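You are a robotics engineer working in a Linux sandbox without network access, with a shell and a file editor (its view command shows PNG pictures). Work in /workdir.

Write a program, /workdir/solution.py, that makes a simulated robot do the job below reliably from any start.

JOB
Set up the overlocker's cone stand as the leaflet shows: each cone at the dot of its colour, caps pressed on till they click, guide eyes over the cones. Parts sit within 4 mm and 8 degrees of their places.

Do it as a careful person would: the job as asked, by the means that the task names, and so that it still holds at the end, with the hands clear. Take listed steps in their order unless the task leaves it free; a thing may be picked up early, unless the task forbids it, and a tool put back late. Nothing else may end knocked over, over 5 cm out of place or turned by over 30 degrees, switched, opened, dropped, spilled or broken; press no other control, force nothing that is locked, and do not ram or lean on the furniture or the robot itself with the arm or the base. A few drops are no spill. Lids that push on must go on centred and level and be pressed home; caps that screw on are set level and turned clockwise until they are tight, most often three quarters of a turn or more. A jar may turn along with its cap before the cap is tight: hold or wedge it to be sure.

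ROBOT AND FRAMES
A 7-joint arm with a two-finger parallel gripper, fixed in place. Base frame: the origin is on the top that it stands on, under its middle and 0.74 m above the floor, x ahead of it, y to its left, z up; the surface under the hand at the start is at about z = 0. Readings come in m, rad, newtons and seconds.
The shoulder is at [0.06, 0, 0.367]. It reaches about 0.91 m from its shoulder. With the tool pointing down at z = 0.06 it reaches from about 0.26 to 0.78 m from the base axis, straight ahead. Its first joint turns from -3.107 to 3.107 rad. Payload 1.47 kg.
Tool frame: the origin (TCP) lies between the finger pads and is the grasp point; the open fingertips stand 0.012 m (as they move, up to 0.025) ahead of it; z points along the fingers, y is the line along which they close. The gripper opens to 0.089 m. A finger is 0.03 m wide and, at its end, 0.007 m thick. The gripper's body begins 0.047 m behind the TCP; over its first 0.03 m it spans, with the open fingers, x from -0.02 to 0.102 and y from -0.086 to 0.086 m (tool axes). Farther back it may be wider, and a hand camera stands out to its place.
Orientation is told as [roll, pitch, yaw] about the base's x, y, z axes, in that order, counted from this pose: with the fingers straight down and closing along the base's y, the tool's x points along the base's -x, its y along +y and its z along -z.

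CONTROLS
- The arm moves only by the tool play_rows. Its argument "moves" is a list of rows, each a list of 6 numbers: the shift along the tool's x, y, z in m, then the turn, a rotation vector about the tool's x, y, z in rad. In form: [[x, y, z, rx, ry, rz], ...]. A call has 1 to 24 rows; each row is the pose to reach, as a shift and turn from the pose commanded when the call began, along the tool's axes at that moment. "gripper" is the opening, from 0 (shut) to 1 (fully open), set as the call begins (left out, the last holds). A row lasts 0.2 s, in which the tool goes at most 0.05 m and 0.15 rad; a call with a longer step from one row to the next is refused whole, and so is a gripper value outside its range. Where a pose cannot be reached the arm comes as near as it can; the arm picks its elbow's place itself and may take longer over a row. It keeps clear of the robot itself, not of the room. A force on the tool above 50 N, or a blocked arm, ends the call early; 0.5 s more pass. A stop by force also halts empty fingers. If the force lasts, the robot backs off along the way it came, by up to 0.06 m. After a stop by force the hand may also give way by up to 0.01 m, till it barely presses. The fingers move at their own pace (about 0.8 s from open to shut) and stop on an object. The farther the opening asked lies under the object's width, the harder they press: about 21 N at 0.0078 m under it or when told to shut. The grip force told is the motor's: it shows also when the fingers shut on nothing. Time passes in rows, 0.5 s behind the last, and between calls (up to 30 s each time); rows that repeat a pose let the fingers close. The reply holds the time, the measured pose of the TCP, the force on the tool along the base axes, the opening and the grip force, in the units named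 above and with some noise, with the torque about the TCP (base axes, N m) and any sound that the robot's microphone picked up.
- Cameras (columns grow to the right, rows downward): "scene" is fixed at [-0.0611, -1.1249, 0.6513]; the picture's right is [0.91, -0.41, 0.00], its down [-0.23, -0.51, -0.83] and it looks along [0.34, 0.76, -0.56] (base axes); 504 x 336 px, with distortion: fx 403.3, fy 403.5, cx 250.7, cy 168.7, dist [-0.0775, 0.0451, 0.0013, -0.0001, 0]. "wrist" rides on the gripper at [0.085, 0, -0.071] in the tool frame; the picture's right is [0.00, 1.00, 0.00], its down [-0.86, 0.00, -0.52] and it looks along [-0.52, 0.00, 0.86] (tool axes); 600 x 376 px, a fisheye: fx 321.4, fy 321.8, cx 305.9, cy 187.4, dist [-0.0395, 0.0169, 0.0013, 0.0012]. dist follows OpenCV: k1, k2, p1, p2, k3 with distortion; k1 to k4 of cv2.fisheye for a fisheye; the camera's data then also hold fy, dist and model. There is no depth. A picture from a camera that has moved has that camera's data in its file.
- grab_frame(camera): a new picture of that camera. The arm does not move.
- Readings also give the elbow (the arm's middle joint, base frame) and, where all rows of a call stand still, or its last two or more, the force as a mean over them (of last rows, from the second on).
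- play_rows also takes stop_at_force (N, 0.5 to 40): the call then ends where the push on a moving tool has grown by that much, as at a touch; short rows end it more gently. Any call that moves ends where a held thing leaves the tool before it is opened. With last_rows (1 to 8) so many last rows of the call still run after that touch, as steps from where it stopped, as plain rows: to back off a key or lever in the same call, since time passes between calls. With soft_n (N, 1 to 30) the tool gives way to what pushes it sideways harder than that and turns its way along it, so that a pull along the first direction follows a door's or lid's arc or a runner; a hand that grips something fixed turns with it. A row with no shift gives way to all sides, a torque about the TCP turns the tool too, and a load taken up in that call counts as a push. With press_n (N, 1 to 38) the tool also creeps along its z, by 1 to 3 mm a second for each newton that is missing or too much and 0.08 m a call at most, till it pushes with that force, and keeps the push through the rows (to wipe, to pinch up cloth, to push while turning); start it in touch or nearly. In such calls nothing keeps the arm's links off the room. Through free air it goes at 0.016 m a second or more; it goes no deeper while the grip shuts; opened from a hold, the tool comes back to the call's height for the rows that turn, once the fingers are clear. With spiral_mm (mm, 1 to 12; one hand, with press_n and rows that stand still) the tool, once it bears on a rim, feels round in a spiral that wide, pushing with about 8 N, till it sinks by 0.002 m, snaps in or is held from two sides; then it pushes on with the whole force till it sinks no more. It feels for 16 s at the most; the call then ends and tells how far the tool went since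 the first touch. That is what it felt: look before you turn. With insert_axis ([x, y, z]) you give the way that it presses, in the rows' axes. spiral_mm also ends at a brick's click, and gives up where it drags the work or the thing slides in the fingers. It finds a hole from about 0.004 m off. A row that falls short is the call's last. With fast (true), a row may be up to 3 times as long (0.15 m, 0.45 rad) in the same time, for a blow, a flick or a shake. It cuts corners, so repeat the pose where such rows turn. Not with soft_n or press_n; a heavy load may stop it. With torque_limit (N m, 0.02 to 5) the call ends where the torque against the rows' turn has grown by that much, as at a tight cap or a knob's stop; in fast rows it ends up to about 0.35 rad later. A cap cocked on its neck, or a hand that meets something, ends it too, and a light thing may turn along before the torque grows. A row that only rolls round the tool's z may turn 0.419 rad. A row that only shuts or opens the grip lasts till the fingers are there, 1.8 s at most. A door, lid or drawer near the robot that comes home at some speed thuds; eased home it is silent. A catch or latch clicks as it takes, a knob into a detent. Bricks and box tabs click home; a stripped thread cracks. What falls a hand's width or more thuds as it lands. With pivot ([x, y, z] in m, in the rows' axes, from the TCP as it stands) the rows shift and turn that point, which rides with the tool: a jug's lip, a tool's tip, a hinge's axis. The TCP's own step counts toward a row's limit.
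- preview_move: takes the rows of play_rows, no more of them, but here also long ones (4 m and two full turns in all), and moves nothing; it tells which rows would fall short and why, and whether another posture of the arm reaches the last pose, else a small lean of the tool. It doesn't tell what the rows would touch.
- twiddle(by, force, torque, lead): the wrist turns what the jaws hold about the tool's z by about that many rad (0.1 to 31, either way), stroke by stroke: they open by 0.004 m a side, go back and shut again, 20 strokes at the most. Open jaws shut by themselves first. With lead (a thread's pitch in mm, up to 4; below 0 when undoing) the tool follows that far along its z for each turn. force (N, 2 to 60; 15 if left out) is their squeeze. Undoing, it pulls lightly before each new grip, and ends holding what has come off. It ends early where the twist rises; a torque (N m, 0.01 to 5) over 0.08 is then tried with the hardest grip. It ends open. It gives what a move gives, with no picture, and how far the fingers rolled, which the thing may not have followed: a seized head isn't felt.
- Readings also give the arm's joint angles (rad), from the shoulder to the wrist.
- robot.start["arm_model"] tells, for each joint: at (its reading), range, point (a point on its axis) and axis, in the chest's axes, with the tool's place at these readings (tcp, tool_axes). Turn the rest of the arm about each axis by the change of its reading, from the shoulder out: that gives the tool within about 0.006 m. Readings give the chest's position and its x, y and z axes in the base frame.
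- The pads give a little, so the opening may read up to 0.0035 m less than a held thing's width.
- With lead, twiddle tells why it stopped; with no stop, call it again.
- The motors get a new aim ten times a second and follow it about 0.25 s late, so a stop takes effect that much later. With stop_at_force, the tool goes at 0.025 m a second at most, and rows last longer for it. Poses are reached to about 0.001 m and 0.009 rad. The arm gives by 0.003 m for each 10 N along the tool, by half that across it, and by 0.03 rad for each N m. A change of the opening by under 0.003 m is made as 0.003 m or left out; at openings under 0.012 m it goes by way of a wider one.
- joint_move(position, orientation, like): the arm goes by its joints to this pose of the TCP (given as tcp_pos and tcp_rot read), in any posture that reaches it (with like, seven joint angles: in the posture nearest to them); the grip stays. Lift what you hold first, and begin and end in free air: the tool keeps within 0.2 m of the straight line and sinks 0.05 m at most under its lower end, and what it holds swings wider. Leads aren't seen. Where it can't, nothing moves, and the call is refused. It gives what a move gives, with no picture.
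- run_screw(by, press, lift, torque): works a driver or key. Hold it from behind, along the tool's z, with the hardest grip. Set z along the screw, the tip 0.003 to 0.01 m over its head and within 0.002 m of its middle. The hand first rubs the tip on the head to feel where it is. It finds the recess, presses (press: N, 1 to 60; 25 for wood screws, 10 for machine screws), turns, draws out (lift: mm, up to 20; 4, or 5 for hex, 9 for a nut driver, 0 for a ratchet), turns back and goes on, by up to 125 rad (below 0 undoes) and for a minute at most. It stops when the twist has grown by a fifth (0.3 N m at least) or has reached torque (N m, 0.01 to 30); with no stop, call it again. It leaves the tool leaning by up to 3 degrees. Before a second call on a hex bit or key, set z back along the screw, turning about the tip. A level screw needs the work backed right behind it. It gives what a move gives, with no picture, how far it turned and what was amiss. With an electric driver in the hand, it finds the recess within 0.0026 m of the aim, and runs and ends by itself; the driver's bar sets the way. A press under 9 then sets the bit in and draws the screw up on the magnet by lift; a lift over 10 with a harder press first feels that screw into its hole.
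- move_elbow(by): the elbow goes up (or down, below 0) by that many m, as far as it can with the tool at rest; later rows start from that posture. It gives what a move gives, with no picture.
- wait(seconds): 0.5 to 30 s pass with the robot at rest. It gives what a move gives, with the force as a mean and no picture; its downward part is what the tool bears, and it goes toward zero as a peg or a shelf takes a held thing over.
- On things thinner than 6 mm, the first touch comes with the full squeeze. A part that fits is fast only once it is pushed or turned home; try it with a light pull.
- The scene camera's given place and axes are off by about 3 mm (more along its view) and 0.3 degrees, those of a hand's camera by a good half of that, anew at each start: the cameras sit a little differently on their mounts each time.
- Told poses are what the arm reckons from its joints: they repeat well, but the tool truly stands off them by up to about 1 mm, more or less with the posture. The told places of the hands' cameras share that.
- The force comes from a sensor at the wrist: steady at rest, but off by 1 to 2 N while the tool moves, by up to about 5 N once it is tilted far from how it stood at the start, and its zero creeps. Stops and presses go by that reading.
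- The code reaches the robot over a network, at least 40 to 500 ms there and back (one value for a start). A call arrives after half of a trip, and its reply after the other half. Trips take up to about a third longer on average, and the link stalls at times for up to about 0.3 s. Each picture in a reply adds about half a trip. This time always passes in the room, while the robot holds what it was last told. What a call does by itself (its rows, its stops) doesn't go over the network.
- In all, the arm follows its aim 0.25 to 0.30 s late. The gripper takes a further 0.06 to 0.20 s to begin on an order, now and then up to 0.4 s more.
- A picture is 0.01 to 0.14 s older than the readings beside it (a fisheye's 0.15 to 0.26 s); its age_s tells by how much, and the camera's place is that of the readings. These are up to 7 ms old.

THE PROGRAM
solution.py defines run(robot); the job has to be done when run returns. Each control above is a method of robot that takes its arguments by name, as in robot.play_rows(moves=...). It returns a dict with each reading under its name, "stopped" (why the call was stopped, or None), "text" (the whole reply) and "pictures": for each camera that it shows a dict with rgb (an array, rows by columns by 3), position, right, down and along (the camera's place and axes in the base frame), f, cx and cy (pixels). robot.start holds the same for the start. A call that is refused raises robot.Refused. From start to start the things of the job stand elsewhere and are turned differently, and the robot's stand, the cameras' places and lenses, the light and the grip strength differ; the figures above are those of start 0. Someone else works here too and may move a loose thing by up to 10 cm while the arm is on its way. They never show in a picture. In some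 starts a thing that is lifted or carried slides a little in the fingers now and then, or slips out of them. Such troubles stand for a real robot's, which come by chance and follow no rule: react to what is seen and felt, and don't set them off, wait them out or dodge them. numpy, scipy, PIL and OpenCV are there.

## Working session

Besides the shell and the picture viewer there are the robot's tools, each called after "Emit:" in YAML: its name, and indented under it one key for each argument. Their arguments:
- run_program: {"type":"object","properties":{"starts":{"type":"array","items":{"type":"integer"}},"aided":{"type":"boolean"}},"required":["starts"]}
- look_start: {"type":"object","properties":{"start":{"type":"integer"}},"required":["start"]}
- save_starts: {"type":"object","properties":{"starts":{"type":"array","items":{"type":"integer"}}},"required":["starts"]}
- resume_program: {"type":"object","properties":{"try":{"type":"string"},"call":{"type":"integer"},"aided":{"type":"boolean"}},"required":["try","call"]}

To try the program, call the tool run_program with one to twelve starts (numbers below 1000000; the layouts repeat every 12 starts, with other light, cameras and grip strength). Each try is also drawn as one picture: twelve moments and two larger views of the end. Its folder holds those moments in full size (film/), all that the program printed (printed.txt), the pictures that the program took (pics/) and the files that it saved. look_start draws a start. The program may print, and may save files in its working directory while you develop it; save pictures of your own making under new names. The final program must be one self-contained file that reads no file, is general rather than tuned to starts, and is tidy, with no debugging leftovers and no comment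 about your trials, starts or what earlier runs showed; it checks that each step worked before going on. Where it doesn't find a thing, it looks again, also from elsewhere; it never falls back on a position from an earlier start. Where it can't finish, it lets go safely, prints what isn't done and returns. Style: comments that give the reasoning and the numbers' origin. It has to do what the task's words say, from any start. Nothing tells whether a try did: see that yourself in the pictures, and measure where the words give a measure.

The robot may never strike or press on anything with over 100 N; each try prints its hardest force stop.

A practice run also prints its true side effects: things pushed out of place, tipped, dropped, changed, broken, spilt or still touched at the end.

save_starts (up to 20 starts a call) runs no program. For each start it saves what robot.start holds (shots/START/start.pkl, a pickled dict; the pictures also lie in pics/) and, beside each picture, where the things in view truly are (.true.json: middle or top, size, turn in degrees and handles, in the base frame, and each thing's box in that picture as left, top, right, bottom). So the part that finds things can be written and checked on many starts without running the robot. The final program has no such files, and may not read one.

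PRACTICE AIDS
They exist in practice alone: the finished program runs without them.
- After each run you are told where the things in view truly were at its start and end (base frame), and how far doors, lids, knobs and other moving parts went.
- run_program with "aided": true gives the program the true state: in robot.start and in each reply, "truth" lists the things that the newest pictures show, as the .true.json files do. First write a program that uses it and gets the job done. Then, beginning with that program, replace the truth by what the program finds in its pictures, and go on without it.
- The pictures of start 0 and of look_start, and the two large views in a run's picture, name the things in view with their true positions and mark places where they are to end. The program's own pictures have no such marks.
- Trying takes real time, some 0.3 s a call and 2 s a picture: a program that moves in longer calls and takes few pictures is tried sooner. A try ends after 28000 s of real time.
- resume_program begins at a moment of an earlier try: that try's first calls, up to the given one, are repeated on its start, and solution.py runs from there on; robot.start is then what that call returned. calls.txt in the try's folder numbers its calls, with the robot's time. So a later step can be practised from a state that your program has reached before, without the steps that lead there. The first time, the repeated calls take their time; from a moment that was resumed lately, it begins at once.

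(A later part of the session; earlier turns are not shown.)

```bash
cd /workdir && cat src/40_kinematics.py src/50_arm.py src/60_bench.py
```

```text
# ---------------------------------------------------------------- the arm's kinematics

class Chain:
    """The arm as the start's arm_model tells it; all methods take stacks of postures or poses."""

    def __init__(self, start):
        model = start["arm_model"]
        chest = pose(start["chest position"], np.array(start["chest axes"], float).T)
        self.zero, self.limits = np.array(model["at"], float), np.array(model["range"], float)
        self.points, self.axes = apply(chest, model["point"]), unit(np.array(model["axis"], float) @ chest[:3, :3].T)
        self.tool = chest @ pose(model["tcp"], Rotation.from_matrix(np.array(model["tool_axes"]).T).as_matrix())

    def forward(self, joints):
        """Tool poses, and each joint's point and axis."""
        moved = np.tile(np.eye(4), (len(joints), 1, 1))
        points, axes = [], []
        for point, axis, angle in zip(self.points, self.axes, (joints - self.zero).T):
            points.append(moved[:, :3, :3] @ point + moved[:, :3, 3])
            axes.append(moved[:, :3, :3] @ axis)
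            cross = np.cross(np.eye(3), axis)
            step = np.tile(np.eye(4), (len(joints), 1, 1))
            step[:, :3, :3] += np.sin(angle)[:, None, None] * cross + (1 - np.cos(angle))[:, None, None] * cross @ cross
            step[:, :3, 3] = point - step[:, :3, :3] @ point
            moved = moved @ step
        return moved @ self.tool, np.stack(points, 1), np.stack(axes, 1)

    def solve(self, tools, joints, rounds=30, upright=0.3):
        """Damped least squares from these postures. The spare freedom draws joint 3 to zero, which keeps
        the elbow above the line from shoulder to wrist. Gives the postures and whether each got there."""
        joints = np.array(joints, float)
        for count in range(rounds + 1):
            now, points, axes = self.forward(joints)
            # A radian counts as 0.25 m, the length of the hand.
            miss = np.c_[tools[:, :3, 3] - now[:, :3, 3],
                         0.25 * rotvec(tools[:, :3, :3] @ now[:, :3, :3].transpose(0, 2, 1))]
            if count == rounds:
                return joints, np.linalg.norm(miss, axis=1) < 0.001
            slope = np.concatenate([np.cross(axes, now[:, None, :3, 3] - points), 0.25 * axes], 2)
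            back = slope @ np.linalg.inv(slope.transpose(0, 2, 1) @ slope + 2e-5 * np.eye(6))
            spare = np.zeros_like(joints)
            spare[:, 2] = -upright * joints[:, 2] * (count < rounds - 3)
            step = spare + (back @ (miss - (spare[:, None] @ slope)[:, 0])[..., None])[..., 0]
            step /= np.maximum(1, np.abs(step).max(1, keepdims=True) / 0.4)
            joints = np.clip(joints + step, *self.limits.T)

    def plain(self, tools):
        """The elbow-up postures for these tool poses, from a first guess that bends the arm as two links."""
        azimuth, radius, z, side = np.array([polar(tool) for tool in tools]).T[:4]
        back = np.c_[radius, z] - HAND_LENGTH * np.c_[(tools[:, :2, 2] * np.c_[np.cos(azimuth), np.sin(azimuth)]).sum(1),
                                                      tools[:, 2, 2]]
        # Shoulder at 0.367; links of 0.298 and 0.351, bent against their joints' zeros by 0.177 and 0.4 rad.
        out, rise = back[:, 0] - 0.076, back[:, 1] - 0.367
        span = np.clip(np.hypot(out, rise), 0.15, 0.64)
        shoulder = np.arctan2(out, rise) - np.arccos((0.298 ** 2 + span ** 2 - 0.351 ** 2) / (2 * 0.298 * span)) - 0.177
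        elbow = np.arccos((span ** 2 - 0.298 ** 2 - 0.351 ** 2) / (2 * 0.298 * 0.351)) + 0.4
        guess = np.c_[azimuth, shoulder, 0 * z, elbow, 0 * z, np.pi - shoulder - elbow, -side]
        return self.solve(tools, np.clip(guess, *self.limits.T))

    def slack(self, joints):
        """Distance from the nearest joint limit in rad; the elbow is straight at 0.4, which counts as one."""
        return np.minimum(np.minimum(joints - self.limits[:, 0], self.limits[:, 1] - joints).min(1), joints[:, 3] - 0.45)

    def links(self, joints):
        """Middles of balls of 0.055 m that enclose the forearm and the wrist."""
        points = self.forward(joints)[1]
        share = np.linspace(0, 1, 7)[:, None]
        forearm = points[:, None, 3] * (1 - share) + points[:, None, 4] * share
        return np.concatenate([forearm, (points[:, None, 4] + points[:, None, 6]) / 2], 1)


HAND_LENGTH = 0.247
DOWN = np.diag([-1.0, 1.0, -1.0])


def hand_turn(side, tilt=0.0, roll=0.0):
    """Tool axes with the camera towards the heading `side`; a tilt above 0 leans the hand that way too."""
    return turn(z=side + np.pi) @ DOWN @ turn(y=-tilt) @ turn(x=roll)


def polar(tool):
    """Azimuth and radius about the arm's first axis, height, the camera's side from outward, tilt and roll."""
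    out = tool[:3, 3] - AXIS
    yaw, pitch, roll = Rotation.from_matrix(DOWN @ tool[:3, :3]).as_euler("ZYX")
    return np.array([heading(out), np.hypot(out[0], out[1]), out[2], wrap(np.pi - yaw - heading(out)), -pitch, roll])


def from_polar(azimuth, radius, z, side, tilt=0.0, roll=0.0):
    return pose(AXIS + [radius * np.cos(azimuth), radius * np.sin(azimuth), z], hand_turn(azimuth + side, tilt, roll))


def straight(a, b, step=0.04):
    """Poses from a (left out) to b, at steps that a row may take."""
    length, angle = gap(a, b)
    count = max(1, int(np.ceil(max(length / step, angle / (3 * step)))))
    spin = rotvec(a[:3, :3].T @ b[:3, :3])
    return [pose(a[:3, 3] + share * (b[:3, 3] - a[:3, 3]), a[:3, :3] @ turn(*share * spin))
            for share in np.arange(1, count + 1) / count]


def curved(corners, step=0.04):
    """Poses along legs that are straight in polar terms. They pass round the arm's column, and the camera
    never swings through the inward side, where the last joint has its stop."""
    poses = []
    for a, b in zip(corners, corners[1:]):
        d = b - a
        length = np.linalg.norm([d[0] * max(a[1], b[1]), d[1], d[2]])
        angle = np.linalg.norm([d[0] + d[3], d[4], d[5]])
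        count = int(np.ceil(max(length / step, angle / (3 * step)) - 1e-6))
        poses += [from_polar(*(a + d * (i + 1) / count)) for i in range(count)]
    return poses


def clearance(points, obstacles, enough=0.05):
    """For each stack of points (n, m, 3) its least distance to the (shape, pose) obstacles, up to `enough`."""
    least = np.full(points.shape[:2], enough)
    for shape, where in obstacles:
        corners = apply(where, shape.skin)
        near = np.all((points > corners.min(0) - enough) & (points < corners.max(0) + enough), -1)
        if near.any():
            least[near] = np.minimum(least[near], shape.distance(apply(inverse(where), points[near])))
    return least.min(1)


def carried(tools, points):
    """The points of the tool frame at each of the tool poses."""
    tools = np.asarray(tools)
    return points @ tools[:, :3, :3].transpose(0, 2, 1) + tools[:, None, :3, 3]


# ---------------------------------------------------------------- moving the arm

class Setback(Exception):
    """A step did not work out; the job goes on with another look and another try."""


class Arm:
    """The robot's calls, with the last readings and the pose last commanded, from which rows count."""

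    def __init__(self, robot):
        self.robot, self.chain = robot, Chain(robot.start)
        self.clicks = 0
        self._read(robot.start, None)

    def _read(self, reply, aim):
        self.reply, self.joints, self.width = reply, np.array(reply["joint angles"]), reply["width"]
        self.clicks += any(sound in str(reply.get("heard")) for sound in ("snap", "click"))
        self.tool = pose(reply["tcp_pos"], Rotation.from_euler("xyz", reply["tcp_rot"]).as_matrix() @ DOWN)
        # Poses are reached to 1 mm and 0.009 rad. A wider gap means that the robot has given up the aim or
        # that the reckoning has drifted.
        if aim is None or reply["stopped"] or np.any(np.array(gap(aim, self.tool)) > (0.0013, 0.009)):
            aim = self.tool
        self.aim = aim

    def rows(self, poses):
        local = inverse(self.aim) @ np.asarray(poses)
        spins = rotvec(local[:, :3, :3])
        # Past half a turn a rotation vector flips; the one that goes on the same way round is wanted.
        for before, spin in zip(spins, spins[1:]):
            if np.linalg.norm(spin - before) > np.pi:
                spin -= 2 * np.pi * unit(spin)
        return np.c_[local[:, :3, 3], spins].tolist()

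    def play(self, poses, rest=1, **options):
        """Goes through the poses and stays for `rest` more rows. False if the robot stopped on the way."""
        poses = list(poses) + [poses[-1]] * rest
        while poses:
            # 18 rows of 0.12 rad stay well under half a turn, near which rotation vectors are touchy.
            some, poses = poses[:18], poses[18:]
            self._read(self.robot.play_rows(moves=self.rows(some), **options), some[-1])
            if self.reply["stopped"]:
                return False
        return True

    def go(self, goal, step=0.04, **options):
        return self.play(straight(self.aim, goal, step), **options)

    def feel(self, goal, force=3.0, step=0.004):
        """Creeps to the goal, and stops at a touch. True if nothing was in the way. A stop comes about a
        row late, so the step is also how far the tool pushes on."""
        start, way = self.aim, unit(goal[:3, 3] - self.aim[:3, 3])
        free = self.go(goal, step, rest=0, stop_at_force=force)
        on_line = pose(start[:3, 3] + way * (way @ (self.tool - start)[:3, 3]), goal[:3, :3])
        if not free and np.all(np.array(gap(on_line, self.tool)) < (0.003, 0.02)):
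            self.aim = on_line
        return free

    def press_down(self, force, rows, **options):
        self.play([self.aim] * rows, press_n=force, insert_axis=(-self.aim[2, :3]).tolist(), **options)

    def grip(self, opening):
        self.play([self.aim], gripper=share_of(opening))

    def holds(self, grip):
        """Whether the fingers press on something; empty ones reach the opening asked, with no force."""
        return self.reply["grip_force"] > 1.5 and self.width > grip.shut + 0.0005

    def allows(self, poses):
        """The robot's own word on reach and on meeting itself."""
        poses = np.asarray(poses)
        some = poses[np.unique(np.linspace(0, len(poses) - 1, 24).round().astype(int))]
        return "would fall short" not in self.robot.preview_move(moves=self.rows(some))

    def swing_to(self, goal):
        """Goes by the joints to the elbow-up posture of a pose high above the table."""
        angles = Rotation.from_matrix(goal[:3, :3] @ DOWN).as_euler("xyz")
        like = self.chain.plain(goal[None])[0][0]
        self._read(self.robot.joint_move(position=goal[:3, 3].tolist(), orientation=angles.tolist(),
                                         like=like.tolist()), goal)

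    def picture(self, camera):
        return self.robot.grab_frame(camera=camera)["pictures"][camera]


def share_of(opening):
    return float(np.clip(opening / FULL_OPENING, 0, 1))


# ---------------------------------------------------------------- what stands where

# Standard deviations of shift and turn for a fit: of a round thing flat on the table, of any other, of a
# thing left free, and of the arm's own reckoning of where its camera is.
STANDS_ROUND = (0.01, 0.01, 1e-5, 1e-5, 1e-5, 1e-5)
STANDS_FLAT = (0.01, 0.01, 1e-5, 1e-5, 1e-5, 0.1)
FREE = (0.01, 0.01, 0.01, 0.03, 0.03, 0.03)
RECKONING = (0.0006, 0.0006, 0.0006, 0.001, 0.001, 0.001)

ROUND = ("pad", "holder", "cone", "cap")
COUNT = {"block": 1, "cone": 4, "bar": 1, "pad": 4, "holder": 4, "cap": 4}
# The leaflet's steps in their order, each as the kind of part and its pin.
STEPS = [(kind, pin) for kind in ROUND for pin in range(4)] + [("mast", None), ("bar", None)]
# Height of each part's foot in its place, and where it first meets its pin, socket or mast. Holders and
# cones stand on the 8 mm pads; the mast reaches 14 mm into the bar.
SEATS = {"pad": PLATE_TOP, "holder": PLATE_TOP + 0.008, "cone": PLATE_TOP + 0.008, "cap": PIN_SHOULDER,
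         "mast": PLATE_TOP, "bar": PLATE_TOP + MAST_LENGTH - 0.014}
ENTRIES = {**dict.fromkeys(ROUND, PIN_TOP), "mast": SOCKET_TOP, "bar": PLATE_TOP + MAST_LENGTH}
CATCHES = {**ENTRIES, **dict.fromkeys(("pad", "holder", "cone"), PIN_SHOULDER)}
# Turns in degrees to try on a first guess: the block is spotted without its turn, the bar without its side.
YAWS = {"block": range(0, 90, 10), "bar": (-2, 0, 2, 178, 180, 182)}


class Part:
    def __init__(self, kind, where, hue=0.0, merit=1.0):
        self.kind, self.shape, self.pose, self.hue, self.merit = kind, SHAPES[kind], where, hue, merit

    @property
    def middle(self):
        return apply(self.pose, self.shape.centre)


class Bench:
    """The stand, the leaflet and the parts, as far as the pictures have shown them. `mounted` holds, for
    each step done, the part's pose on the stand; `gaps` are places where a part was lost sight of."""

    def __init__(self):
        self.stand = self.leaflet = None
        self.hues, self.loose, self.gaps, self.mounted = [], [], [], {}
        # The camera's true seat against its told one, and the covariance of that and of the stand's pose.
        # The seat is told to about 2 mm, twice that along the view, and 0.004 rad.
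        self.mount, self.doubt = np.eye(4), np.diag([0.002, 0.002] + [0.004] * 4 + [0] * 6) ** 2

    def on_stand(self, without=None):
        return [(SHAPES[step[0]], self.stand @ where) for step, where in self.mounted.items() if step != without]

    def things(self, without=None):
        """(shape, pose) of all that is known to be there, but for one loose part or one step's part."""
        fixed = [(MOUNT, np.eye(4)), (STAND, self.stand), (LEAFLET, self.leaflet)]
        return ([thing for thing in fixed if thing[1] is not None] + self.on_stand(without)
                + [(part.shape, part.pose) for part in self.loose if part is not without])

    def all(self, kind):
        return [part for part in self.loose if part.kind == kind]

    def seat(self, step):
        """Where the step's part belongs, in the stand's frame. The mast has play, and the bar follows its top."""
        kind, pin = step
        if kind == "bar":
            top = apply(self.mounted["mast", None], MAST_LENGTH * UP)
            return pose((top[0], top[1], SEATS[kind]))
        return pose((0, SOCKET_Y, SEATS[kind]) if pin is None else (PIN_X[pin], 0, SEATS[kind]))

    def find_stand(self, views):
        """The plate shows as a pale slab; its pins, dots and socket tell which way round it stands."""
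        found = sorted((hit for view in views for hit in LOOKS["stand"].spot(view, (0.3, 0), 0.8, 0.007, 0.3)),
                       key=lambda hit: -hit[0])
        guesses = [where @ pose(rotation=turn(z=flip)) @ pose((0, -STAND.centre[1], 0))
                   for (_, where), flip in itertools.product(found[:3], (0, np.pi))]
        fits = []
        for guess, view in itertools.product(guesses, views):
            load = [(SHAPES[step[0]], guess @ where) for step, where in self.mounted.items()]
            fits.append(fit([view], STAND, search([view], STAND, guess, load, grid(0.014, 0.002)), STANDS_FLAT, load))
        best = max(fits, key=lambda one: one.support * one.seen, default=Fit(None))
        note("find stand", best.support, best.seen)
        if best.support > 0.7:
            self.stand = best.pose
            self.loosen(0.02)
        return best.support > 0.7

    def loosen(self, by):
        """Allows for the stand having moved by about that much, also at the ends of its 0.3 m."""
        self.doubt[6:, 6:] += np.diag([by, by, 0, 0, 0, by / 0.15]) ** 2

    def sight_stand(self, view, blockers=()):
        """Fits the stand in one picture of the hand's camera; False if the picture does not bear it out. A
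        good fit updates both the stand's place and the camera's seat, as in a Kalman filter."""
        view.pose, blockers = view.told @ self.mount, self.on_stand() + list(blockers)
        found = fit([view], STAND, self.stand, FREE, blockers, reaches=(6, 4, 3, 2, 2, 1.5))
        if found.support < 0.85 or self.doubt[6, 6] > 0.002 ** 2:
            guess = search([view], STAND, self.stand, blockers, grid(0.012, 0.0015))
            found = max(found, fit([view], STAND, guess, FREE, blockers, reaches=(6, 4, 3, 2, 2, 1.5)),
                        key=lambda one: one.support)
        miss = np.r_[(found.pose - self.stand)[:3, 3], rotvec(found.pose[:3, :3] @ self.stand[:3, :3].T)]
        note("sight stand support %.2f seen %.2f" % (found.support, found.seen), miss * 1e3)
        if found.support > 0.75 and found.seen > 0.25:
            axes = view.pose[:3, :3]
            lever = np.cross(axes.T, found.pose[:3, 3] - view.eye).T
            slope = np.c_[-np.block([[axes, lever], [0 * axes, axes]]), np.eye(6)]
            noise = found.spread + np.diag(RECKONING) ** 2
            # Four standard deviations off, it is the stand that has moved.
            if np.any(miss[:2] ** 2 > 16 * np.diag(slope @ self.doubt @ slope.T + noise)[:2]):
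                self.loosen(0.005)
            gain = self.doubt @ slope.T @ np.linalg.inv(slope @ self.doubt @ slope.T + noise)
            step, self.doubt = gain @ miss, self.doubt - gain @ slope @ self.doubt
            self.mount = self.mount @ pose(step[:3], turn(*step[3:6]))
            self.stand = pose(self.stand[:3, 3] + step[6:9], turn(z=step[11]) @ self.stand[:3, :3])
            view.pose = view.told @ self.mount
        return found.support > 0.7

    def read_stand(self, views):
        """Reads the dots' hues and finds the leaflet, which stands somewhere behind the stand."""
        self.hues = [hue_of(DOT.step_in(views, self.stand @ pose((x, DOT_Y, 0)))) for x in PIN_X]
        fits = []
        for yaw in np.linspace(-0.24, 0.24, 13):
            guess = self.stand @ pose((0, 0.19, 0.005), turn(z=yaw) @ turn(x=-LEAFLET_LEAN))
            guess = search(views, LEAFLET, guess, [], grid(0.12, 0.004, self.stand[:3, 0], 0.7 * self.stand[:3, 1]))
            fits.append(fit(views, LEAFLET, guess, (0.02, 0.02, 0.003, 0.02, 1e-5, 0.1), axes=self.stand[:3, :3]))
        self.leaflet = max(fits, key=lambda one: one.support).pose
        note("hues", np.degrees(self.hues), "leaflet", max(one.support for one in fits))

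    def seated(self, step, views):
        """The pose on the stand of the step's part, if the views show it within the task's 4 mm and 8
        degrees of its place. A cap stands 3 mm higher until it is pressed."""
        (kind, pin), seat, blockers = step, self.stand @ self.seat(step), self.things(step)
        doubt = (0.001, 0.001, 0.001) + ((0.008, 0.008, 1e-5) if kind in ROUND else (0.015, 0.015, 0.02))
        found = max((fit(views, SHAPES[kind], shifted(seat, rise * UP), doubt, blockers)
                     for rise in ((0, 0.003) if kind == "cap" else (0,))), key=lambda one: one.support)
        off, angle = gap(found.pose, seat)
        # Black on dark felt, half of a holder's outline may not show; with no holder, a tenth of it finds edges.
        shown = found.support > (0.33 if kind == "holder" else 0.53)
        # Among the stand's own edges, those of a cone or of the thin mast can be found by chance. So the cone
        # has to show its dot's colour, and the socket must not show its hole, which is darker by 0.9 or more.
        if kind == "cone":
            shown &= same_hue(hue_of(LOOKS[kind].step_in(views, seat, blockers)), self.hues[pin])
        if kind == "mast":
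            shown &= HOLE.step_in(views, self.stand @ pose((0, SOCKET_Y, 0)), self.on_stand(step))[0] > -0.5
        note("seated", step, "support %.2f seen %.2f" % (found.support, found.seen), (found.pose - seat)[:3, 3] * 1e3, angle)
        if shown and off < (0.006 if kind == "cap" else 0.004) and angle < np.radians(8):
            return inverse(self.stand) @ found.pose if kind == "mast" else self.seat(step)

    def confirm(self, kind, guess, views, without=None, reach=0.006, yaws=(0,)):
        """The part that stands upright within reach of the guess, if outline and colours both bear it out."""
        shape, look, blockers = SHAPES[kind], LOOKS[kind], self.things(without)
        views = [view for view in views if self.covers(view, kind, guess, without)]
        if not views:
            return None
        moves = grid(reach, reach / 10, guess[:3, 0] * (2 if kind == "bar" else 1), guess[:3, 1])
        guesses = [search(views, shape, guess @ pose(rotation=turn(z=yaw)), blockers, moves) for yaw in np.radians(yaws)]
        found = max((fit(views, shape, guess, STANDS_ROUND if kind in ROUND else STANDS_FLAT, blockers)
                     for guess in guesses), key=lambda one: one.support)
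        steps = [look.steps(view, found.pose, blockers) for view in views]
        likeness = max((look.likeness(step).mean() for step in steps if len(step) >= 4), default=0)
        note("   confirm", kind, found.pose[:2, 3], "moved %.1f" % (1e3 * gap(found.pose, guess)[0]), len(views), "support %.2f like %.2f" % (found.support, likeness))
        # In the hand's shadow the colours are weak; a very clean outline then has to do.
        if found.support > 0.55 and found.support + min(likeness, 0.3) > 0.85:
            return Part(kind, found.pose, hue_of(look.step_in(views, found.pose, blockers)), found.support + likeness)

    def covers(self, view, kind, where, without=None, spokes=4):
        """Whether the view would show such a part there: near enough, and that many of its 12 sides."""
        return (np.linalg.norm(view.eye - where[:3, 3]) < 0.65
                and len(LOOKS[kind].steps(view, where, self.things(without))) >= spokes)

    def missing(self, kind):
        return COUNT[kind] - len(self.all(kind)) - sum(step[0] == kind for step in self.mounted)

    def lose(self, part):
        self.loose.remove(part)
        self.gaps.append(part.middle)

    def recheck(self, part, views):
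        """Corrects a loose part's place from the views; False if it is not there any more."""
        if part.kind == "mast":
            found = fit(views, part.shape, part.pose, (0.002, 0.002, 0.0005, 0.008, 0.008, 0.03), self.things(part))
            note("   mast", found.support, (found.pose - part.pose)[:3, 3] * 1e3)
            seen = found if found.support > 0.55 else None
        else:
            seen = self.confirm(part.kind, part.pose, views, part)
        if seen:
            part.pose = seen.pose
        else:
            self.lose(part)
        return bool(seen)

    def find_parts(self, kind, views, middle, reach):
        """Adds the best new finds of this kind, as many as are missing."""
        cell = 0.005 if kind == "bar" else 0.003
        hits = sorted((hit for view in views for hit in LOOKS[kind].spot(view, middle, reach, cell)), key=lambda hit: -hit[0])
        tried, found = [], []
        for _, guess in hits:
            centre = guess[:3, 3] + SHAPES[kind].centre[2] * UP
            if (len(tried) < 3 * COUNT[kind] + 1 and all(np.linalg.norm(centre - other) > 0.015 for other in tried)
                    and clearance(centre[None, None], self.things())[0] > 0.006):
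                tried.append(centre)
                found.append(self.confirm(kind, guess, views, reach=0.016, yaws=YAWS.get(kind, (0,))))
        for part in sorted(filter(None, found), key=lambda part: -part.merit):
            if self.missing(kind) and clearance(part.middle[None, None], self.things())[0] > 0:
                self.loose.append(part)

    def update(self, views, middle, reach):
        """Checks the loose parts that these views cover well, and looks for all that are missing."""
        for part in list(self.loose):
            if part.kind in LOOKS and any(self.covers(view, part.kind, part.pose, part, 9) for view in views):
                self.recheck(part, views)
        for kind in COUNT:
            if self.missing(kind):
                self.find_parts(kind, views, middle, reach)
        # The mast is too thin to spot from above; it stands in the middle of its block.
        if not self.all("mast") and ("mast", None) not in self.mounted:
            self.loose += [Part("mast", shifted(block.pose, MAST_REST * UP)) for block in self.all("block")]


class Load:
    """The part in the hand; `hold` is its pose in the tool's frame."""

    def __init__(self, part, tool, grip):
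        self.part, self.grip, self.hold = part, grip, inverse(tool) @ part.pose
        # The fingers bring the part to their middle as they shut.
        self.hold[1, 3] -= apply(self.hold, (grip.floor + grip.depth) * UP)[1]
```

```bash
cd /workdir && cat src/70_planning.py src/80_job.py
```

```text
# ---------------------------------------------------------------- planning grasps and routes

class Grip:
    """How a kind of part is held. `floor` is the height over the part's foot of the fingers' lowest corner.
    A tilted finger meets the part's axis at most `rise` above that corner, and `depth` behind its tip."""

    def __init__(self, width, floor, rise, depth=0.0, sides=range(0, 360, 15)):
        self.width, self.floor, self.rise, self.depth, self.sides = width, floor, rise, depth, np.radians(sides)
        # 7 mm a side to come in, 4 mm a side to let go; 9 mm under the width gives the full grip on a rigid
        # part, and about 5 N on the soft felt.
        self.open, self.loose, self.shut = width + 0.014, width + 0.008, width - 0.009

    def hold(self, side, tilt):
        """The tool's pose in the part's frame. The fingers' faces stay along the part's axis."""
        along = min(0.015, self.rise / max(abs(np.sin(tilt)), 1e-6))
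        point = [np.sign(tilt) * (0.015 - along), 0, fingertip(self.width) - self.depth]
        axes = hand_turn(side, tilt)
        return pose((self.floor + along * abs(np.sin(tilt)) + self.depth * np.cos(tilt)) * UP - axes @ point, axes)


# Each floor keeps about 2 mm over the table or over the wider part of the thing below.
GRIPS = {"pad": Grip(0.0494, 0.0018, 0.0015), "holder": Grip(0.0154, 0.0258, 0.003),
         "cone": Grip(0.043, 0.036, 0.015, 0.014), "cap": Grip(0.0158, 0.0045, 0.003),
         "mast": Grip(0.0098, 0.16, 0.015, 0.014, range(0, 360, 90)), "bar": Grip(0.0198, 0.003, 0.004, sides=(0, 180))}
TILTS = (0, -0.2, 0.2, -0.35, 0.35, -0.5, 0.5, -0.65, 0.65, -0.8, -0.95, -1.1, -1.25)
# The hand looks at a part from this far back; a part waits this high over its pin while the hand looks.
APPROACH, HOVER = 0.1, 0.02


def backed(tool, by):
    return tool @ pose((0, 0, -by))


def hull(opening):
    """Points all over the hand, in the tool's frame."""
    return np.vstack([HAND.skin, fingers(opening).skin])


def room(tools, points, obstacles):
    """For each tool pose, how far its points stay from the obstacles, up to 30 mm; none under the table."""
    points = carried(tools, points)
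    return np.where(points[..., 2].min(1) > 0.0005, clearance(points, obstacles, 0.03), -1)


def strain(chain, tools, obstacles=()):
    """How awkward the arm is at these poses: 0 when easy, infinite out of reach or with the forearm within
    10 mm of an obstacle. Folded past 2.75 rad the elbow wanders aside; under 0.9 the arm is nearly straight."""
    joints, reached = chain.plain(np.asarray(tools))
    cost = 2 * np.maximum(joints[:, 3] - 2.75, 0) + 2 * np.maximum(0.9 - joints[:, 3], 0) + 0.05 * np.abs(joints[:, 6])
    clear = clearance(chain.links(joints), [thing for thing in obstacles if thing[0] is not MOUNT], 0.07) > 0.065
    return np.where(reached & clear & (chain.slack(joints) > 0.17) & (np.abs(joints[:, 6]) < 2.8), cost, np.inf)


def ranked(chain, stacks, costs, points, obstacles, least, tried=()):
    """Yields the stacks of tool poses that are in reach and at least that clear: the easy, roomy ones first,
    and last those that are turned like a pose `tried` in vain."""
    stacks = np.asarray(stacks)
    costs = costs + np.maximum(strain(chain, stacks[:, 0], obstacles), strain(chain, stacks[:, -1], obstacles))
    for tool in tried:
        costs = costs + np.maximum(0, 1 - np.linalg.norm(rotvec(stacks[:, 0, :3, :3] @ tool[:3, :3].T), axis=1))
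    queue = sorted((cost, False, index) for index, cost in enumerate(costs) if np.isfinite(cost))
    while queue:
        cost, checked, index = heapq.heappop(queue)
        if checked:
            yield stacks[index]
            continue
        free = room(stacks[index], points, obstacles).min()
        if free > least:
            heapq.heappush(queue, (cost + 40 * max(0.012 - free, 0), True, index))


def grasps(chain, part, obstacles, tried):
    """Stacks of poses from the grasp back along the fingers, which is the way the hand comes in."""
    grip = GRIPS[part.kind]
    choices = list(itertools.product(grip.sides, TILTS))
    stacks = [[backed(part.pose @ grip.hold(*choice), by) for by in np.linspace(0, APPROACH, 5)] for choice in choices]
    return ranked(chain, stacks, np.abs(choices)[:, 1], hull(grip.open), obstacles, 0.003, tried)


def placings(chain, kind, hold, seat, entry, obstacles, tried=()):
    """Stacks of poses from where the part is let go up to where it hovers over the height `entry`."""
    grip, depth, low = GRIPS[kind], entry - seat[2, 3], 0
    if kind == "pad":
        # The pin is longer than the fingers: a pad is let go before the palm meets it, and slides down the rest.
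        lifts = np.arange(0, 0.06, 0.002)
        pin = apply(hold, np.outer(np.linspace(0, depth, 30), UP)[None] - np.outer(lifts, UP)[:, None])
        low = lifts[np.argmax(HAND.distance(pin).min(1) > 0.007)]
    stacks = [[seat @ pose(height * UP, turn(z=side)) @ inverse(hold) for height in np.linspace(low, depth + HOVER, 5)]
              for side in (grip.sides if kind != "bar" else [0])]
    return ranked(chain, stacks, np.zeros(len(stacks)), hull(grip.loose), obstacles, 0.002, tried)


def route(arm, goal, points, obstacles):
    """Poses from where the hand is to the goal: up, across and down, as low as is clear by 20 mm (or nearly by
    as much as the two ends are). Near the arm's column and at full stretch it goes up on a slant."""
    start, end = polar(arm.aim), polar(goal)
    ends = room([arm.aim, goal], points, obstacles)
    need = min(0.02, ends.min() - 0.2 * abs(ends.min()))
    heights = np.arange(max(start[2], end[2]), 0.46, 0.04) if ends[1] > 0 else []
    for height, (near, far) in itertools.product(heights, ((0.27, 0.8), (0.36, 0.65), (0.42, 0.52))):
        tops = [np.r_[corner[0], np.clip(corner[1], near, far), height, corner[3:]] for corner in (start, end)]
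        corners = [start] + tops + [end]
        checked = curved(corners, 0.015) + [goal]
        if (room(checked, points, obstacles).min() >= need
                and np.isfinite(strain(arm.chain, checked[:2:-3] or [goal], obstacles)).all()):
            return curved(corners) + [goal]


def overlook(target, side=0.0, height=0.42):
    """A pose whose camera looks down at a place from that height: from straight above at middle distance,
    from further out near the arm's column, from further in at the end of its reach."""
    out = (target - AXIS)[:2]
    azimuth, distance = heading(out), np.linalg.norm(out)
    radius = min(max(0.3 + 0.42 * distance, distance), 0.74)
    axes = hand_turn(azimuth + side, np.arctan2(radius - distance, height) * np.cos(side) - 0.54 * np.cos(side / 2))
    return pose(from_polar(azimuth, radius, height, 0)[:3, 3] - axes @ CAMERA_AT, axes)


# ---------------------------------------------------------------- the job

TRIES = 6


def name_of(step):
    kind, pin = step
    return kind if pin is None else f"{kind} on pin {pin + 1}"


class Job:
    def __init__(self, robot):
        self.arm, self.bench, self.load = Arm(robot), Bench(), None
        self.setbacks = (Setback, robot.Refused)
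        # The steps finished, and the tool poses at which the present step has failed.
        self.done, self.tried = [], []

    # ------------------------------------------------------------ getting about

    def hull(self, opening=0.0):
        points = hull(max(self.arm.width, opening))
        return np.vstack([points, apply(self.load.hold, self.load.part.shape.skin)]) if self.load else points

    def travel(self, stacks, opening=None):
        """Goes to the last pose of the first stack that has a clear route and that the robot can follow."""
        options = {} if opening is None else {"gripper": share_of(opening)}
        for stack in itertools.islice(stacks, 10):
            path = route(self.arm, stack[-1], self.hull(opening or 0.0), self.bench.things())
            if path and self.arm.allows(path + list(stack[::-1])):
                if not self.arm.play(path, rest=2, **options):
                    raise Setback("the arm stopped on its way")
                return stack
            note("no route", path is None, polar(stack[-1]))
        return None

    def withdraw(self, by=0.06):
        """Leaves the table straight up or back along the fingers, whichever has more room."""
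        arm = self.arm
        start = shifted(arm.aim, 0.004 * UP)
        ways = [[start] + straight(start, end, 0.02) for end in (backed(start, by), shifted(start, by * UP))]
        return arm.play(max(ways, key=lambda way: min(room(way[1:], self.hull(), self.bench.things()).min(), 0.01)
                            - np.isinf(strain(arm.chain, way[-1:])[0])))

    def unwind(self):
        """Rows let the elbow drift aside; a move by the joints, high over everything, brings it back up."""
        here = polar(self.arm.aim)
        high = np.array([here[0], 0.45, 0.36, here[3], 0, 0])
        if self.travel([[from_polar(*high)]]) is not None:
            with contextlib.suppress(self.arm.robot.Refused):
                self.arm.swing_to(from_polar(*high[:3], 0))

    # ------------------------------------------------------------ looking

    def look(self):
        arm, load = self.arm, self.load
        view = View(arm.picture("wrist"), [(fingers(arm.width), arm.tool)])
        view.pose = view.told @ self.bench.mount
        if load:
            view.hand.append((load.part.shape, arm.tool @ load.hold))
        return view

    def tour(self, places, sides=(0.0,)):
        """Yields pictures from above of these places, with the camera turned to these sides."""
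        for place, side in itertools.product(places, sides):
            if self.travel([overlook(place, side * share)] for share in (1, 0.5, 0)) is not None:
                yield self.look()

    def view_stand(self):
        """Two pictures of the stand from opposite sides. Where it is not, it is looked for: in the fixed
        camera's picture, and then by a fan of views round the arm."""
        arm, bench = self.arm, self.bench
        here = polar(arm.aim)[0]
        fan = sorted(np.arange(-2.1, 2.2, 0.7), key=lambda azimuth: abs(azimuth - here))
        others = itertools.chain([None], self.tour(from_polar(azimuth, 0.45, 0, 0)[:3, 3] for azimuth in fan))
        views = []
        for other in others:
            if bench.stand is None or views:
                scene = View(arm.picture("scene"))
                if not bench.find_stand([scene] + ([other] if other else views or [self.look()])):
                    continue
            views = list(self.tour([bench.stand[:3, 3]], (-1.6, 1.6)))
            if any([bench.sight_stand(view) for view in views]):
                return views
        raise Setback("the stand is not to be seen")

    def along_stand(self, places):
        """Places along the row of pins, on both sides of which the parts lie; the nearer end comes first."""
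        places = [apply(self.bench.stand, (u, -0.02, 0)) for u in places]
        ends = [np.linalg.norm(place - self.arm.aim[:3, 3]) for place in (places[0], places[-1])]
        return places if ends[0] < ends[1] else places[::-1]

    def survey(self):
        bench = self.bench
        self.unwind()
        views = self.view_stand()
        # A view takes in about 0.3 m to either side; four of them cover a metre of table twice over.
        for view in self.tour(self.along_stand((-0.34, -0.12, 0.12, 0.34))):
            bench.sight_stand(view)
            views.append(view)
        for view in views:
            view.pose = view.told @ bench.mount
        bench.read_stand(views)
        if np.isnan(bench.hues).any() or any(same_hue(*pair) for pair in itertools.combinations(bench.hues, 2)):
            raise Setback("the dots' colours are not clear")
        bench.update(views, bench.stand[:3, 3], 0.55)
        self.hunt()

    def hunt(self):
        """Looks for missing parts: where they were last, then all over the table, each time from a new side."""
        bench = self.bench
        gaps, bench.gaps = bench.gaps, []
        for round_, side in enumerate((0.0, 1.2, -1.2)):
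            note("missing", {kind: bench.missing(kind) for kind in COUNT if bench.missing(kind)})
            if not any(bench.missing(kind) for kind in COUNT):
                break
            if round_:
                views = list(self.tour(self.along_stand((-0.45, -0.23, 0, 0.23, 0.45)), [side]))
            else:
                views = list(self.tour(gaps[-3:], (-0.8, 0.8)))
            bench.update(views, bench.stand[:3, 3], 0.7)

    # ------------------------------------------------------------ taking a part

    def candidates(self, step):
        """The loose parts that suit the step, the nearest first."""
        (kind, pin), bench = step, self.bench
        parts = [part for part in bench.all(kind) if kind != "cone" or same_hue(part.hue, bench.hues[pin])]
        seat = bench.stand @ bench.seat(step)
        return sorted(parts, key=lambda part: np.linalg.norm(part.middle - seat[:3, 3]))

    def fetch(self, step):
        arm, bench, kind = self.arm, self.bench, step[0]
        grip, seat = GRIPS[kind], bench.stand @ bench.seat(step)
        if abs(arm.joints[2]) > 0.5:
            self.unwind()
        for part in self.candidates(step):
            others = bench.things(part)
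            usable = (stack for stack in grasps(arm.chain, part, others, self.tried) if any(
                True for _ in placings(arm.chain, kind, inverse(stack[0]) @ part.pose, seat, ENTRIES[kind], others)))
            stack = self.travel(usable, grip.open)
            if stack is not None:
                break
        else:
            raise Setback(f"no {kind} is to be seen where the hand can take it")
        note("== fetch", kind, part.pose[:3, 3], polar(stack[0]))

        # Someone may have moved things meanwhile: the part is checked, and at a first try its neighbours too.
        view, planned = self.look(), part.pose
        near = [other for other in bench.loose if other is not part and other.kind in LOOKS and not self.tried
                and np.linalg.norm(other.middle - part.middle) < 0.15 and bench.covers(view, other.kind, other.pose, other, 11)]
        self.tried.append(stack[0])
        if not all([bench.recheck(one, [view]) for one in [part] + near]):
            raise Setback("a part is not where it was")
        goal = part.pose @ inverse(planned) @ stack[0]
        if not (arm.go(backed(goal, 0.05), rest=0) and arm.feel(goal, 4)) or gap(arm.tool, goal)[0] > 0.003:
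            self.withdraw(0.1)
            raise Setback("the hand did not get down to the part")

        arm.grip(grip.shut)
        # Felt gives by 7 mm; the other parts read within 3.5 mm of their width.
        if not arm.holds(grip) or not grip.shut < arm.width < grip.width + 0.0035 or (
                kind != "pad" and arm.width < grip.width - 0.0035):
            arm.grip(grip.open)
            self.withdraw(0.1)
            bench.lose(part)
            raise Setback("the fingers did not shut on the part")
        bench.loose.remove(part)
        self.load = Load(part, arm.tool, grip)
        lifted = arm.go(shifted(arm.aim, BLOCK_TOP * UP), 0.005) if kind == "mast" else True
        if not (lifted and self.withdraw() and arm.holds(grip)):
            raise Setback("the part did not come up with the hand")

    # ------------------------------------------------------------ setting a part down

    def hover(self, seat, entry):
        """Brings the part over its place. Gives the tool's pose at which it is to be let go."""
        arm, load = self.arm, self.load
        stack = self.travel(placings(arm.chain, load.part.kind, load.hold, seat, entry, self.bench.things()))
        if stack is None or not arm.holds(load.grip):
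            raise Setback("the part could not be brought to its place")
        note("== place", load.part.kind, seat[:3, 3], polar(stack[0]), "foot", (stack[0] @ load.hold)[2, 3])
        return stack[0]

    def peck(self, low):
        """Taps about the place until the part sinks, each time where the hole is now likeliest. The mast has
        play and is held far from its foot, so it would follow a spiral rather than slide under it."""
        arm, hold = self.arm, self.load.hold
        level, spots = arm.tool[2, 3], grid(0.004, 0.0002)
        # The aim is good to about 1.2 mm, and the holes have 0.4 mm of play.
        chance = np.exp(-(spots ** 2).sum(1) / (2 * 0.0012 ** 2))
        for _ in range(40):
            missed = (arm.tool @ hold - low @ hold)[:3, 3] * [1, 1, 0]
            note("peck", missed * 1e3, (arm.tool[2, 3] - level) * 1e3)
            chance *= 1 - 0.9 * np.exp(-((spots - missed) ** 2).sum(1) / (2 * 0.0004 ** 2))
            above = shifted(low, spots[chance.argmax()] + (level + 0.002 - low[2, 3]) * UP)
            arm.play([shifted(arm.aim, 0.002 * UP), above])
            arm.feel(shifted(above, -0.006 * UP), step=0.0015)
            if arm.tool[2, 3] < level - 0.0025 or not arm.holds(self.load.grip):
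                return True
        return False

    def lower(self, low, entry, catch):
        """Lowers the part from over its place to the tool's pose `low`. It can catch as far down as the height
        `catch`; there the hand feels round for the hole. If it finds none, the part is lifted off again."""
        arm, load, kind = self.arm, self.load, self.load.part.kind
        foot = (low @ load.hold)[2, 3]
        over = shifted(low, (entry + HOVER - foot) * UP)
        # A part that has slid down in the fingers meets its seat that much sooner. So any touch that comes
        # well below the last catch will do: from there the part can only sink home.
        past = catch - foot - min(0.014, 0.4 * (catch - foot))
        arm.go(over, rest=0)
        for attempt in range(7):
            if not arm.holds(load.grip):
                raise Setback("the part slipped out")
            end = shifted(arm.aim, (low[2, 3] - (0 if kind == "pad" else 0.004) - arm.aim[2, 3]) * UP)
            slow = min(arm.aim[2, 3] - low[2, 3] - (catch - foot - 0.006), arm.aim[2, 3] - end[2, 3])
            if (slow < 0.002 or arm.feel(shifted(arm.aim, -slow * UP), step=0.002)) and arm.aim[2, 3] > end[2, 3] + 0.001:
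                arm.feel(end)
            note("foot", (arm.tool @ load.hold - low @ load.hold)[:3, 3] * 1e3)
            level = arm.tool[2, 3]
            if level - low[2, 3] < 0.005:
                break
            # A stop comes late, and the catch may have given way meanwhile.
            arm.feel(shifted(arm.aim, -0.005 * UP), step=0.001)
            if arm.tool[2, 3] < level - 0.003:
                continue
            if level - low[2, 3] < past:
                break
            if kind in ROUND and attempt < 4:
                arm.press_down(5, 3, spiral_mm=4)
                note("spiral", (arm.tool @ load.hold - low @ load.hold)[:3, 3] * 1e3)
                if arm.tool[2, 3] - low[2, 3] < 0.005:
                    break
            elif not self.peck(low):
                break
        if arm.tool[2, 3] - low[2, 3] < past:
            return True
        arm.go(shifted(arm.aim, (over[2, 3] - arm.aim[2, 3]) * UP), 0.01)
        return False

    def release(self, entry):
        """Opens a little, and rises till the fingers are over the pin and the part."""
        arm, load = self.arm, self.load
        foot = (arm.tool @ load.hold)[:3, 3]
        self.load = None
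        self.bench.gaps.append(foot)
        arm.grip(load.grip.loose)
        arm.go(shifted(arm.aim, max(entry + HOVER - foot[2], 0.06) * UP), 0.02, rest=2)

    def place(self, step):
        bench, entry = self.bench, ENTRIES[step[0]]
        for _ in range(3):
            planned = bench.stand
            low = self.hover(planned @ bench.seat(step), entry)
            view = self.look()
            if not bench.sight_stand(view):
                raise Setback("the stand is not where it was")
            # The camera shares the arm's error in this posture, so the stand as seen from here is what counts.
            here = fit([view], STAND, bench.stand, RECKONING, bench.on_stand(), reaches=(3, 2, 1.5)).pose
            mouth = (*bench.seat(step)[:2, 3], entry)
            off = apply(here, mouth) - apply(planned, mouth)
            note("pin off", off * 1e3)
            reached = self.lower(shifted(low, off * [1, 1, 0]), entry, CATCHES[step[0]])
            bench.loosen(0.0002)
            if reached:
                break
        else:
            raise Setback("the part does not go into its place")
        self.release(entry)
        view = self.look()
        bench.sight_stand(view, [(SHAPES[step[0]], bench.stand @ bench.seat(step))])
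        if not self.accept(step, [view]):
            raise Setback("the part is not to be seen in its place")

    def accept(self, step, views):
        where = self.bench.seated(step, views)
        if where is not None:
            self.bench.mounted[step], self.bench.gaps = where, []
        return where is not None

    def press(self, step):
        """Presses a cap home with the shut fingertips, straight down, harder and harder till it clicks."""
        arm, bench = self.arm, self.bench
        top = apply(bench.stand @ bench.seat(step), CAP_HEIGHT * UP) + fingertip(0) * UP
        stacks = [[pose(top + rise * UP, hand_turn(side)) for rise in (0, 0.03)] for side in np.radians(range(0, 360, 30))]
        stack = self.travel(ranked(arm.chain, stacks, np.zeros(len(stacks)), hull(0), bench.things(step), 0.002), 0.0)
        if stack is None:
            raise Setback("the hand does not get over the cap")
        note("== press", step)
        arm.go(shifted(stack[0], 0.009 * UP))
        arm.feel(shifted(stack[0], -0.001 * UP), step=0.002)
        note("cap top", (arm.tool - stack[0])[:3, 3] * 1e3)
        # Push fits take 5 to about 35 N; 38 N is the most that the robot presses with.
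        for force in (14, 26, 38):
            if arm.clicks:
                break
            arm.press_down(force, 7)
            note("pressed", force, (arm.tool - stack[0])[:3, 3] * 1e3, arm.clicks)
        arm.go(stack[-1], 0.02)
        if not arm.clicks:
            raise Setback("the cap did not click")

    # ------------------------------------------------------------ when things go wrong

    def put_back(self):
        """Empties the hand: a part that is still in it goes back to where it was taken from."""
        arm, bench, load = self.arm, self.bench, self.load
        if load and arm.holds(load.grip):
            part = load.part
            entry = BLOCK_TOP if part.kind == "mast" else 0.0
            self.lower(self.hover(part.pose, entry), entry, max(entry, 0.02))
            self.release(entry)
            bench.loose.append(part)
        elif load:
            self.load = None
            bench.gaps.append(arm.tool[:3, 3])
            arm.grip(load.grip.loose)
            arm.go(shifted(arm.aim, max(0.05, PIN_TOP + 0.05 - arm.aim[2, 3]) * UP), 0.02)

    def recover(self, step):
        """Takes stock with an empty hand: where the stand is, whether the part is on it, where the others are."""
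        bench = self.bench
        self.put_back()
        self.unwind()
        views = self.view_stand()
        if step not in bench.mounted:
            self.accept(step, views)
        bench.update(views, bench.stand[:3, 3], 0.55)
        self.hunt()

    def persist(self, what, action, recovery=None):
        for attempt in range(TRIES):
            try:
                if attempt and recovery:
                    recovery()
                return action()
            except self.setbacks as why:
                print(f"{what}: {why}")
                note("!! setback", what, why)
        raise Setback(f"{what} failed {TRIES} times")

    def carry_out(self, step):
        if step not in self.bench.mounted:
            self.arm.clicks = 0
            self.fetch(step)
            self.place(step)
        if step[0] == "cap" and not self.arm.clicks:
            self.press(step)

    def assemble(self):
        self.persist("survey", self.survey)
        for step in STEPS:
            self.tried = []
            self.persist(name_of(step), lambda: self.carry_out(step), lambda: self.recover(step))
            self.done.append(step)
        # All else is held by the caps or holds the bar, and is partly out of sight by now.
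        views = self.view_stand()
        self.done = [step for step in STEPS if step[0] not in ("cap", "bar") or self.bench.seated(step, views) is not None]


def run(robot):
    robot = Spy(robot)
    job = Job(robot)
    try:
        job.assemble()
    except job.setbacks as why:
        print(f"Giving up: {why}")
        with contextlib.suppress(*job.setbacks):
            job.put_back()
            job.unwind()
    left = [name_of(step) for step in STEPS if step not in job.done]
    print("Not done: " + ", ".join(left) if left else "The cone stand is set up.")
```

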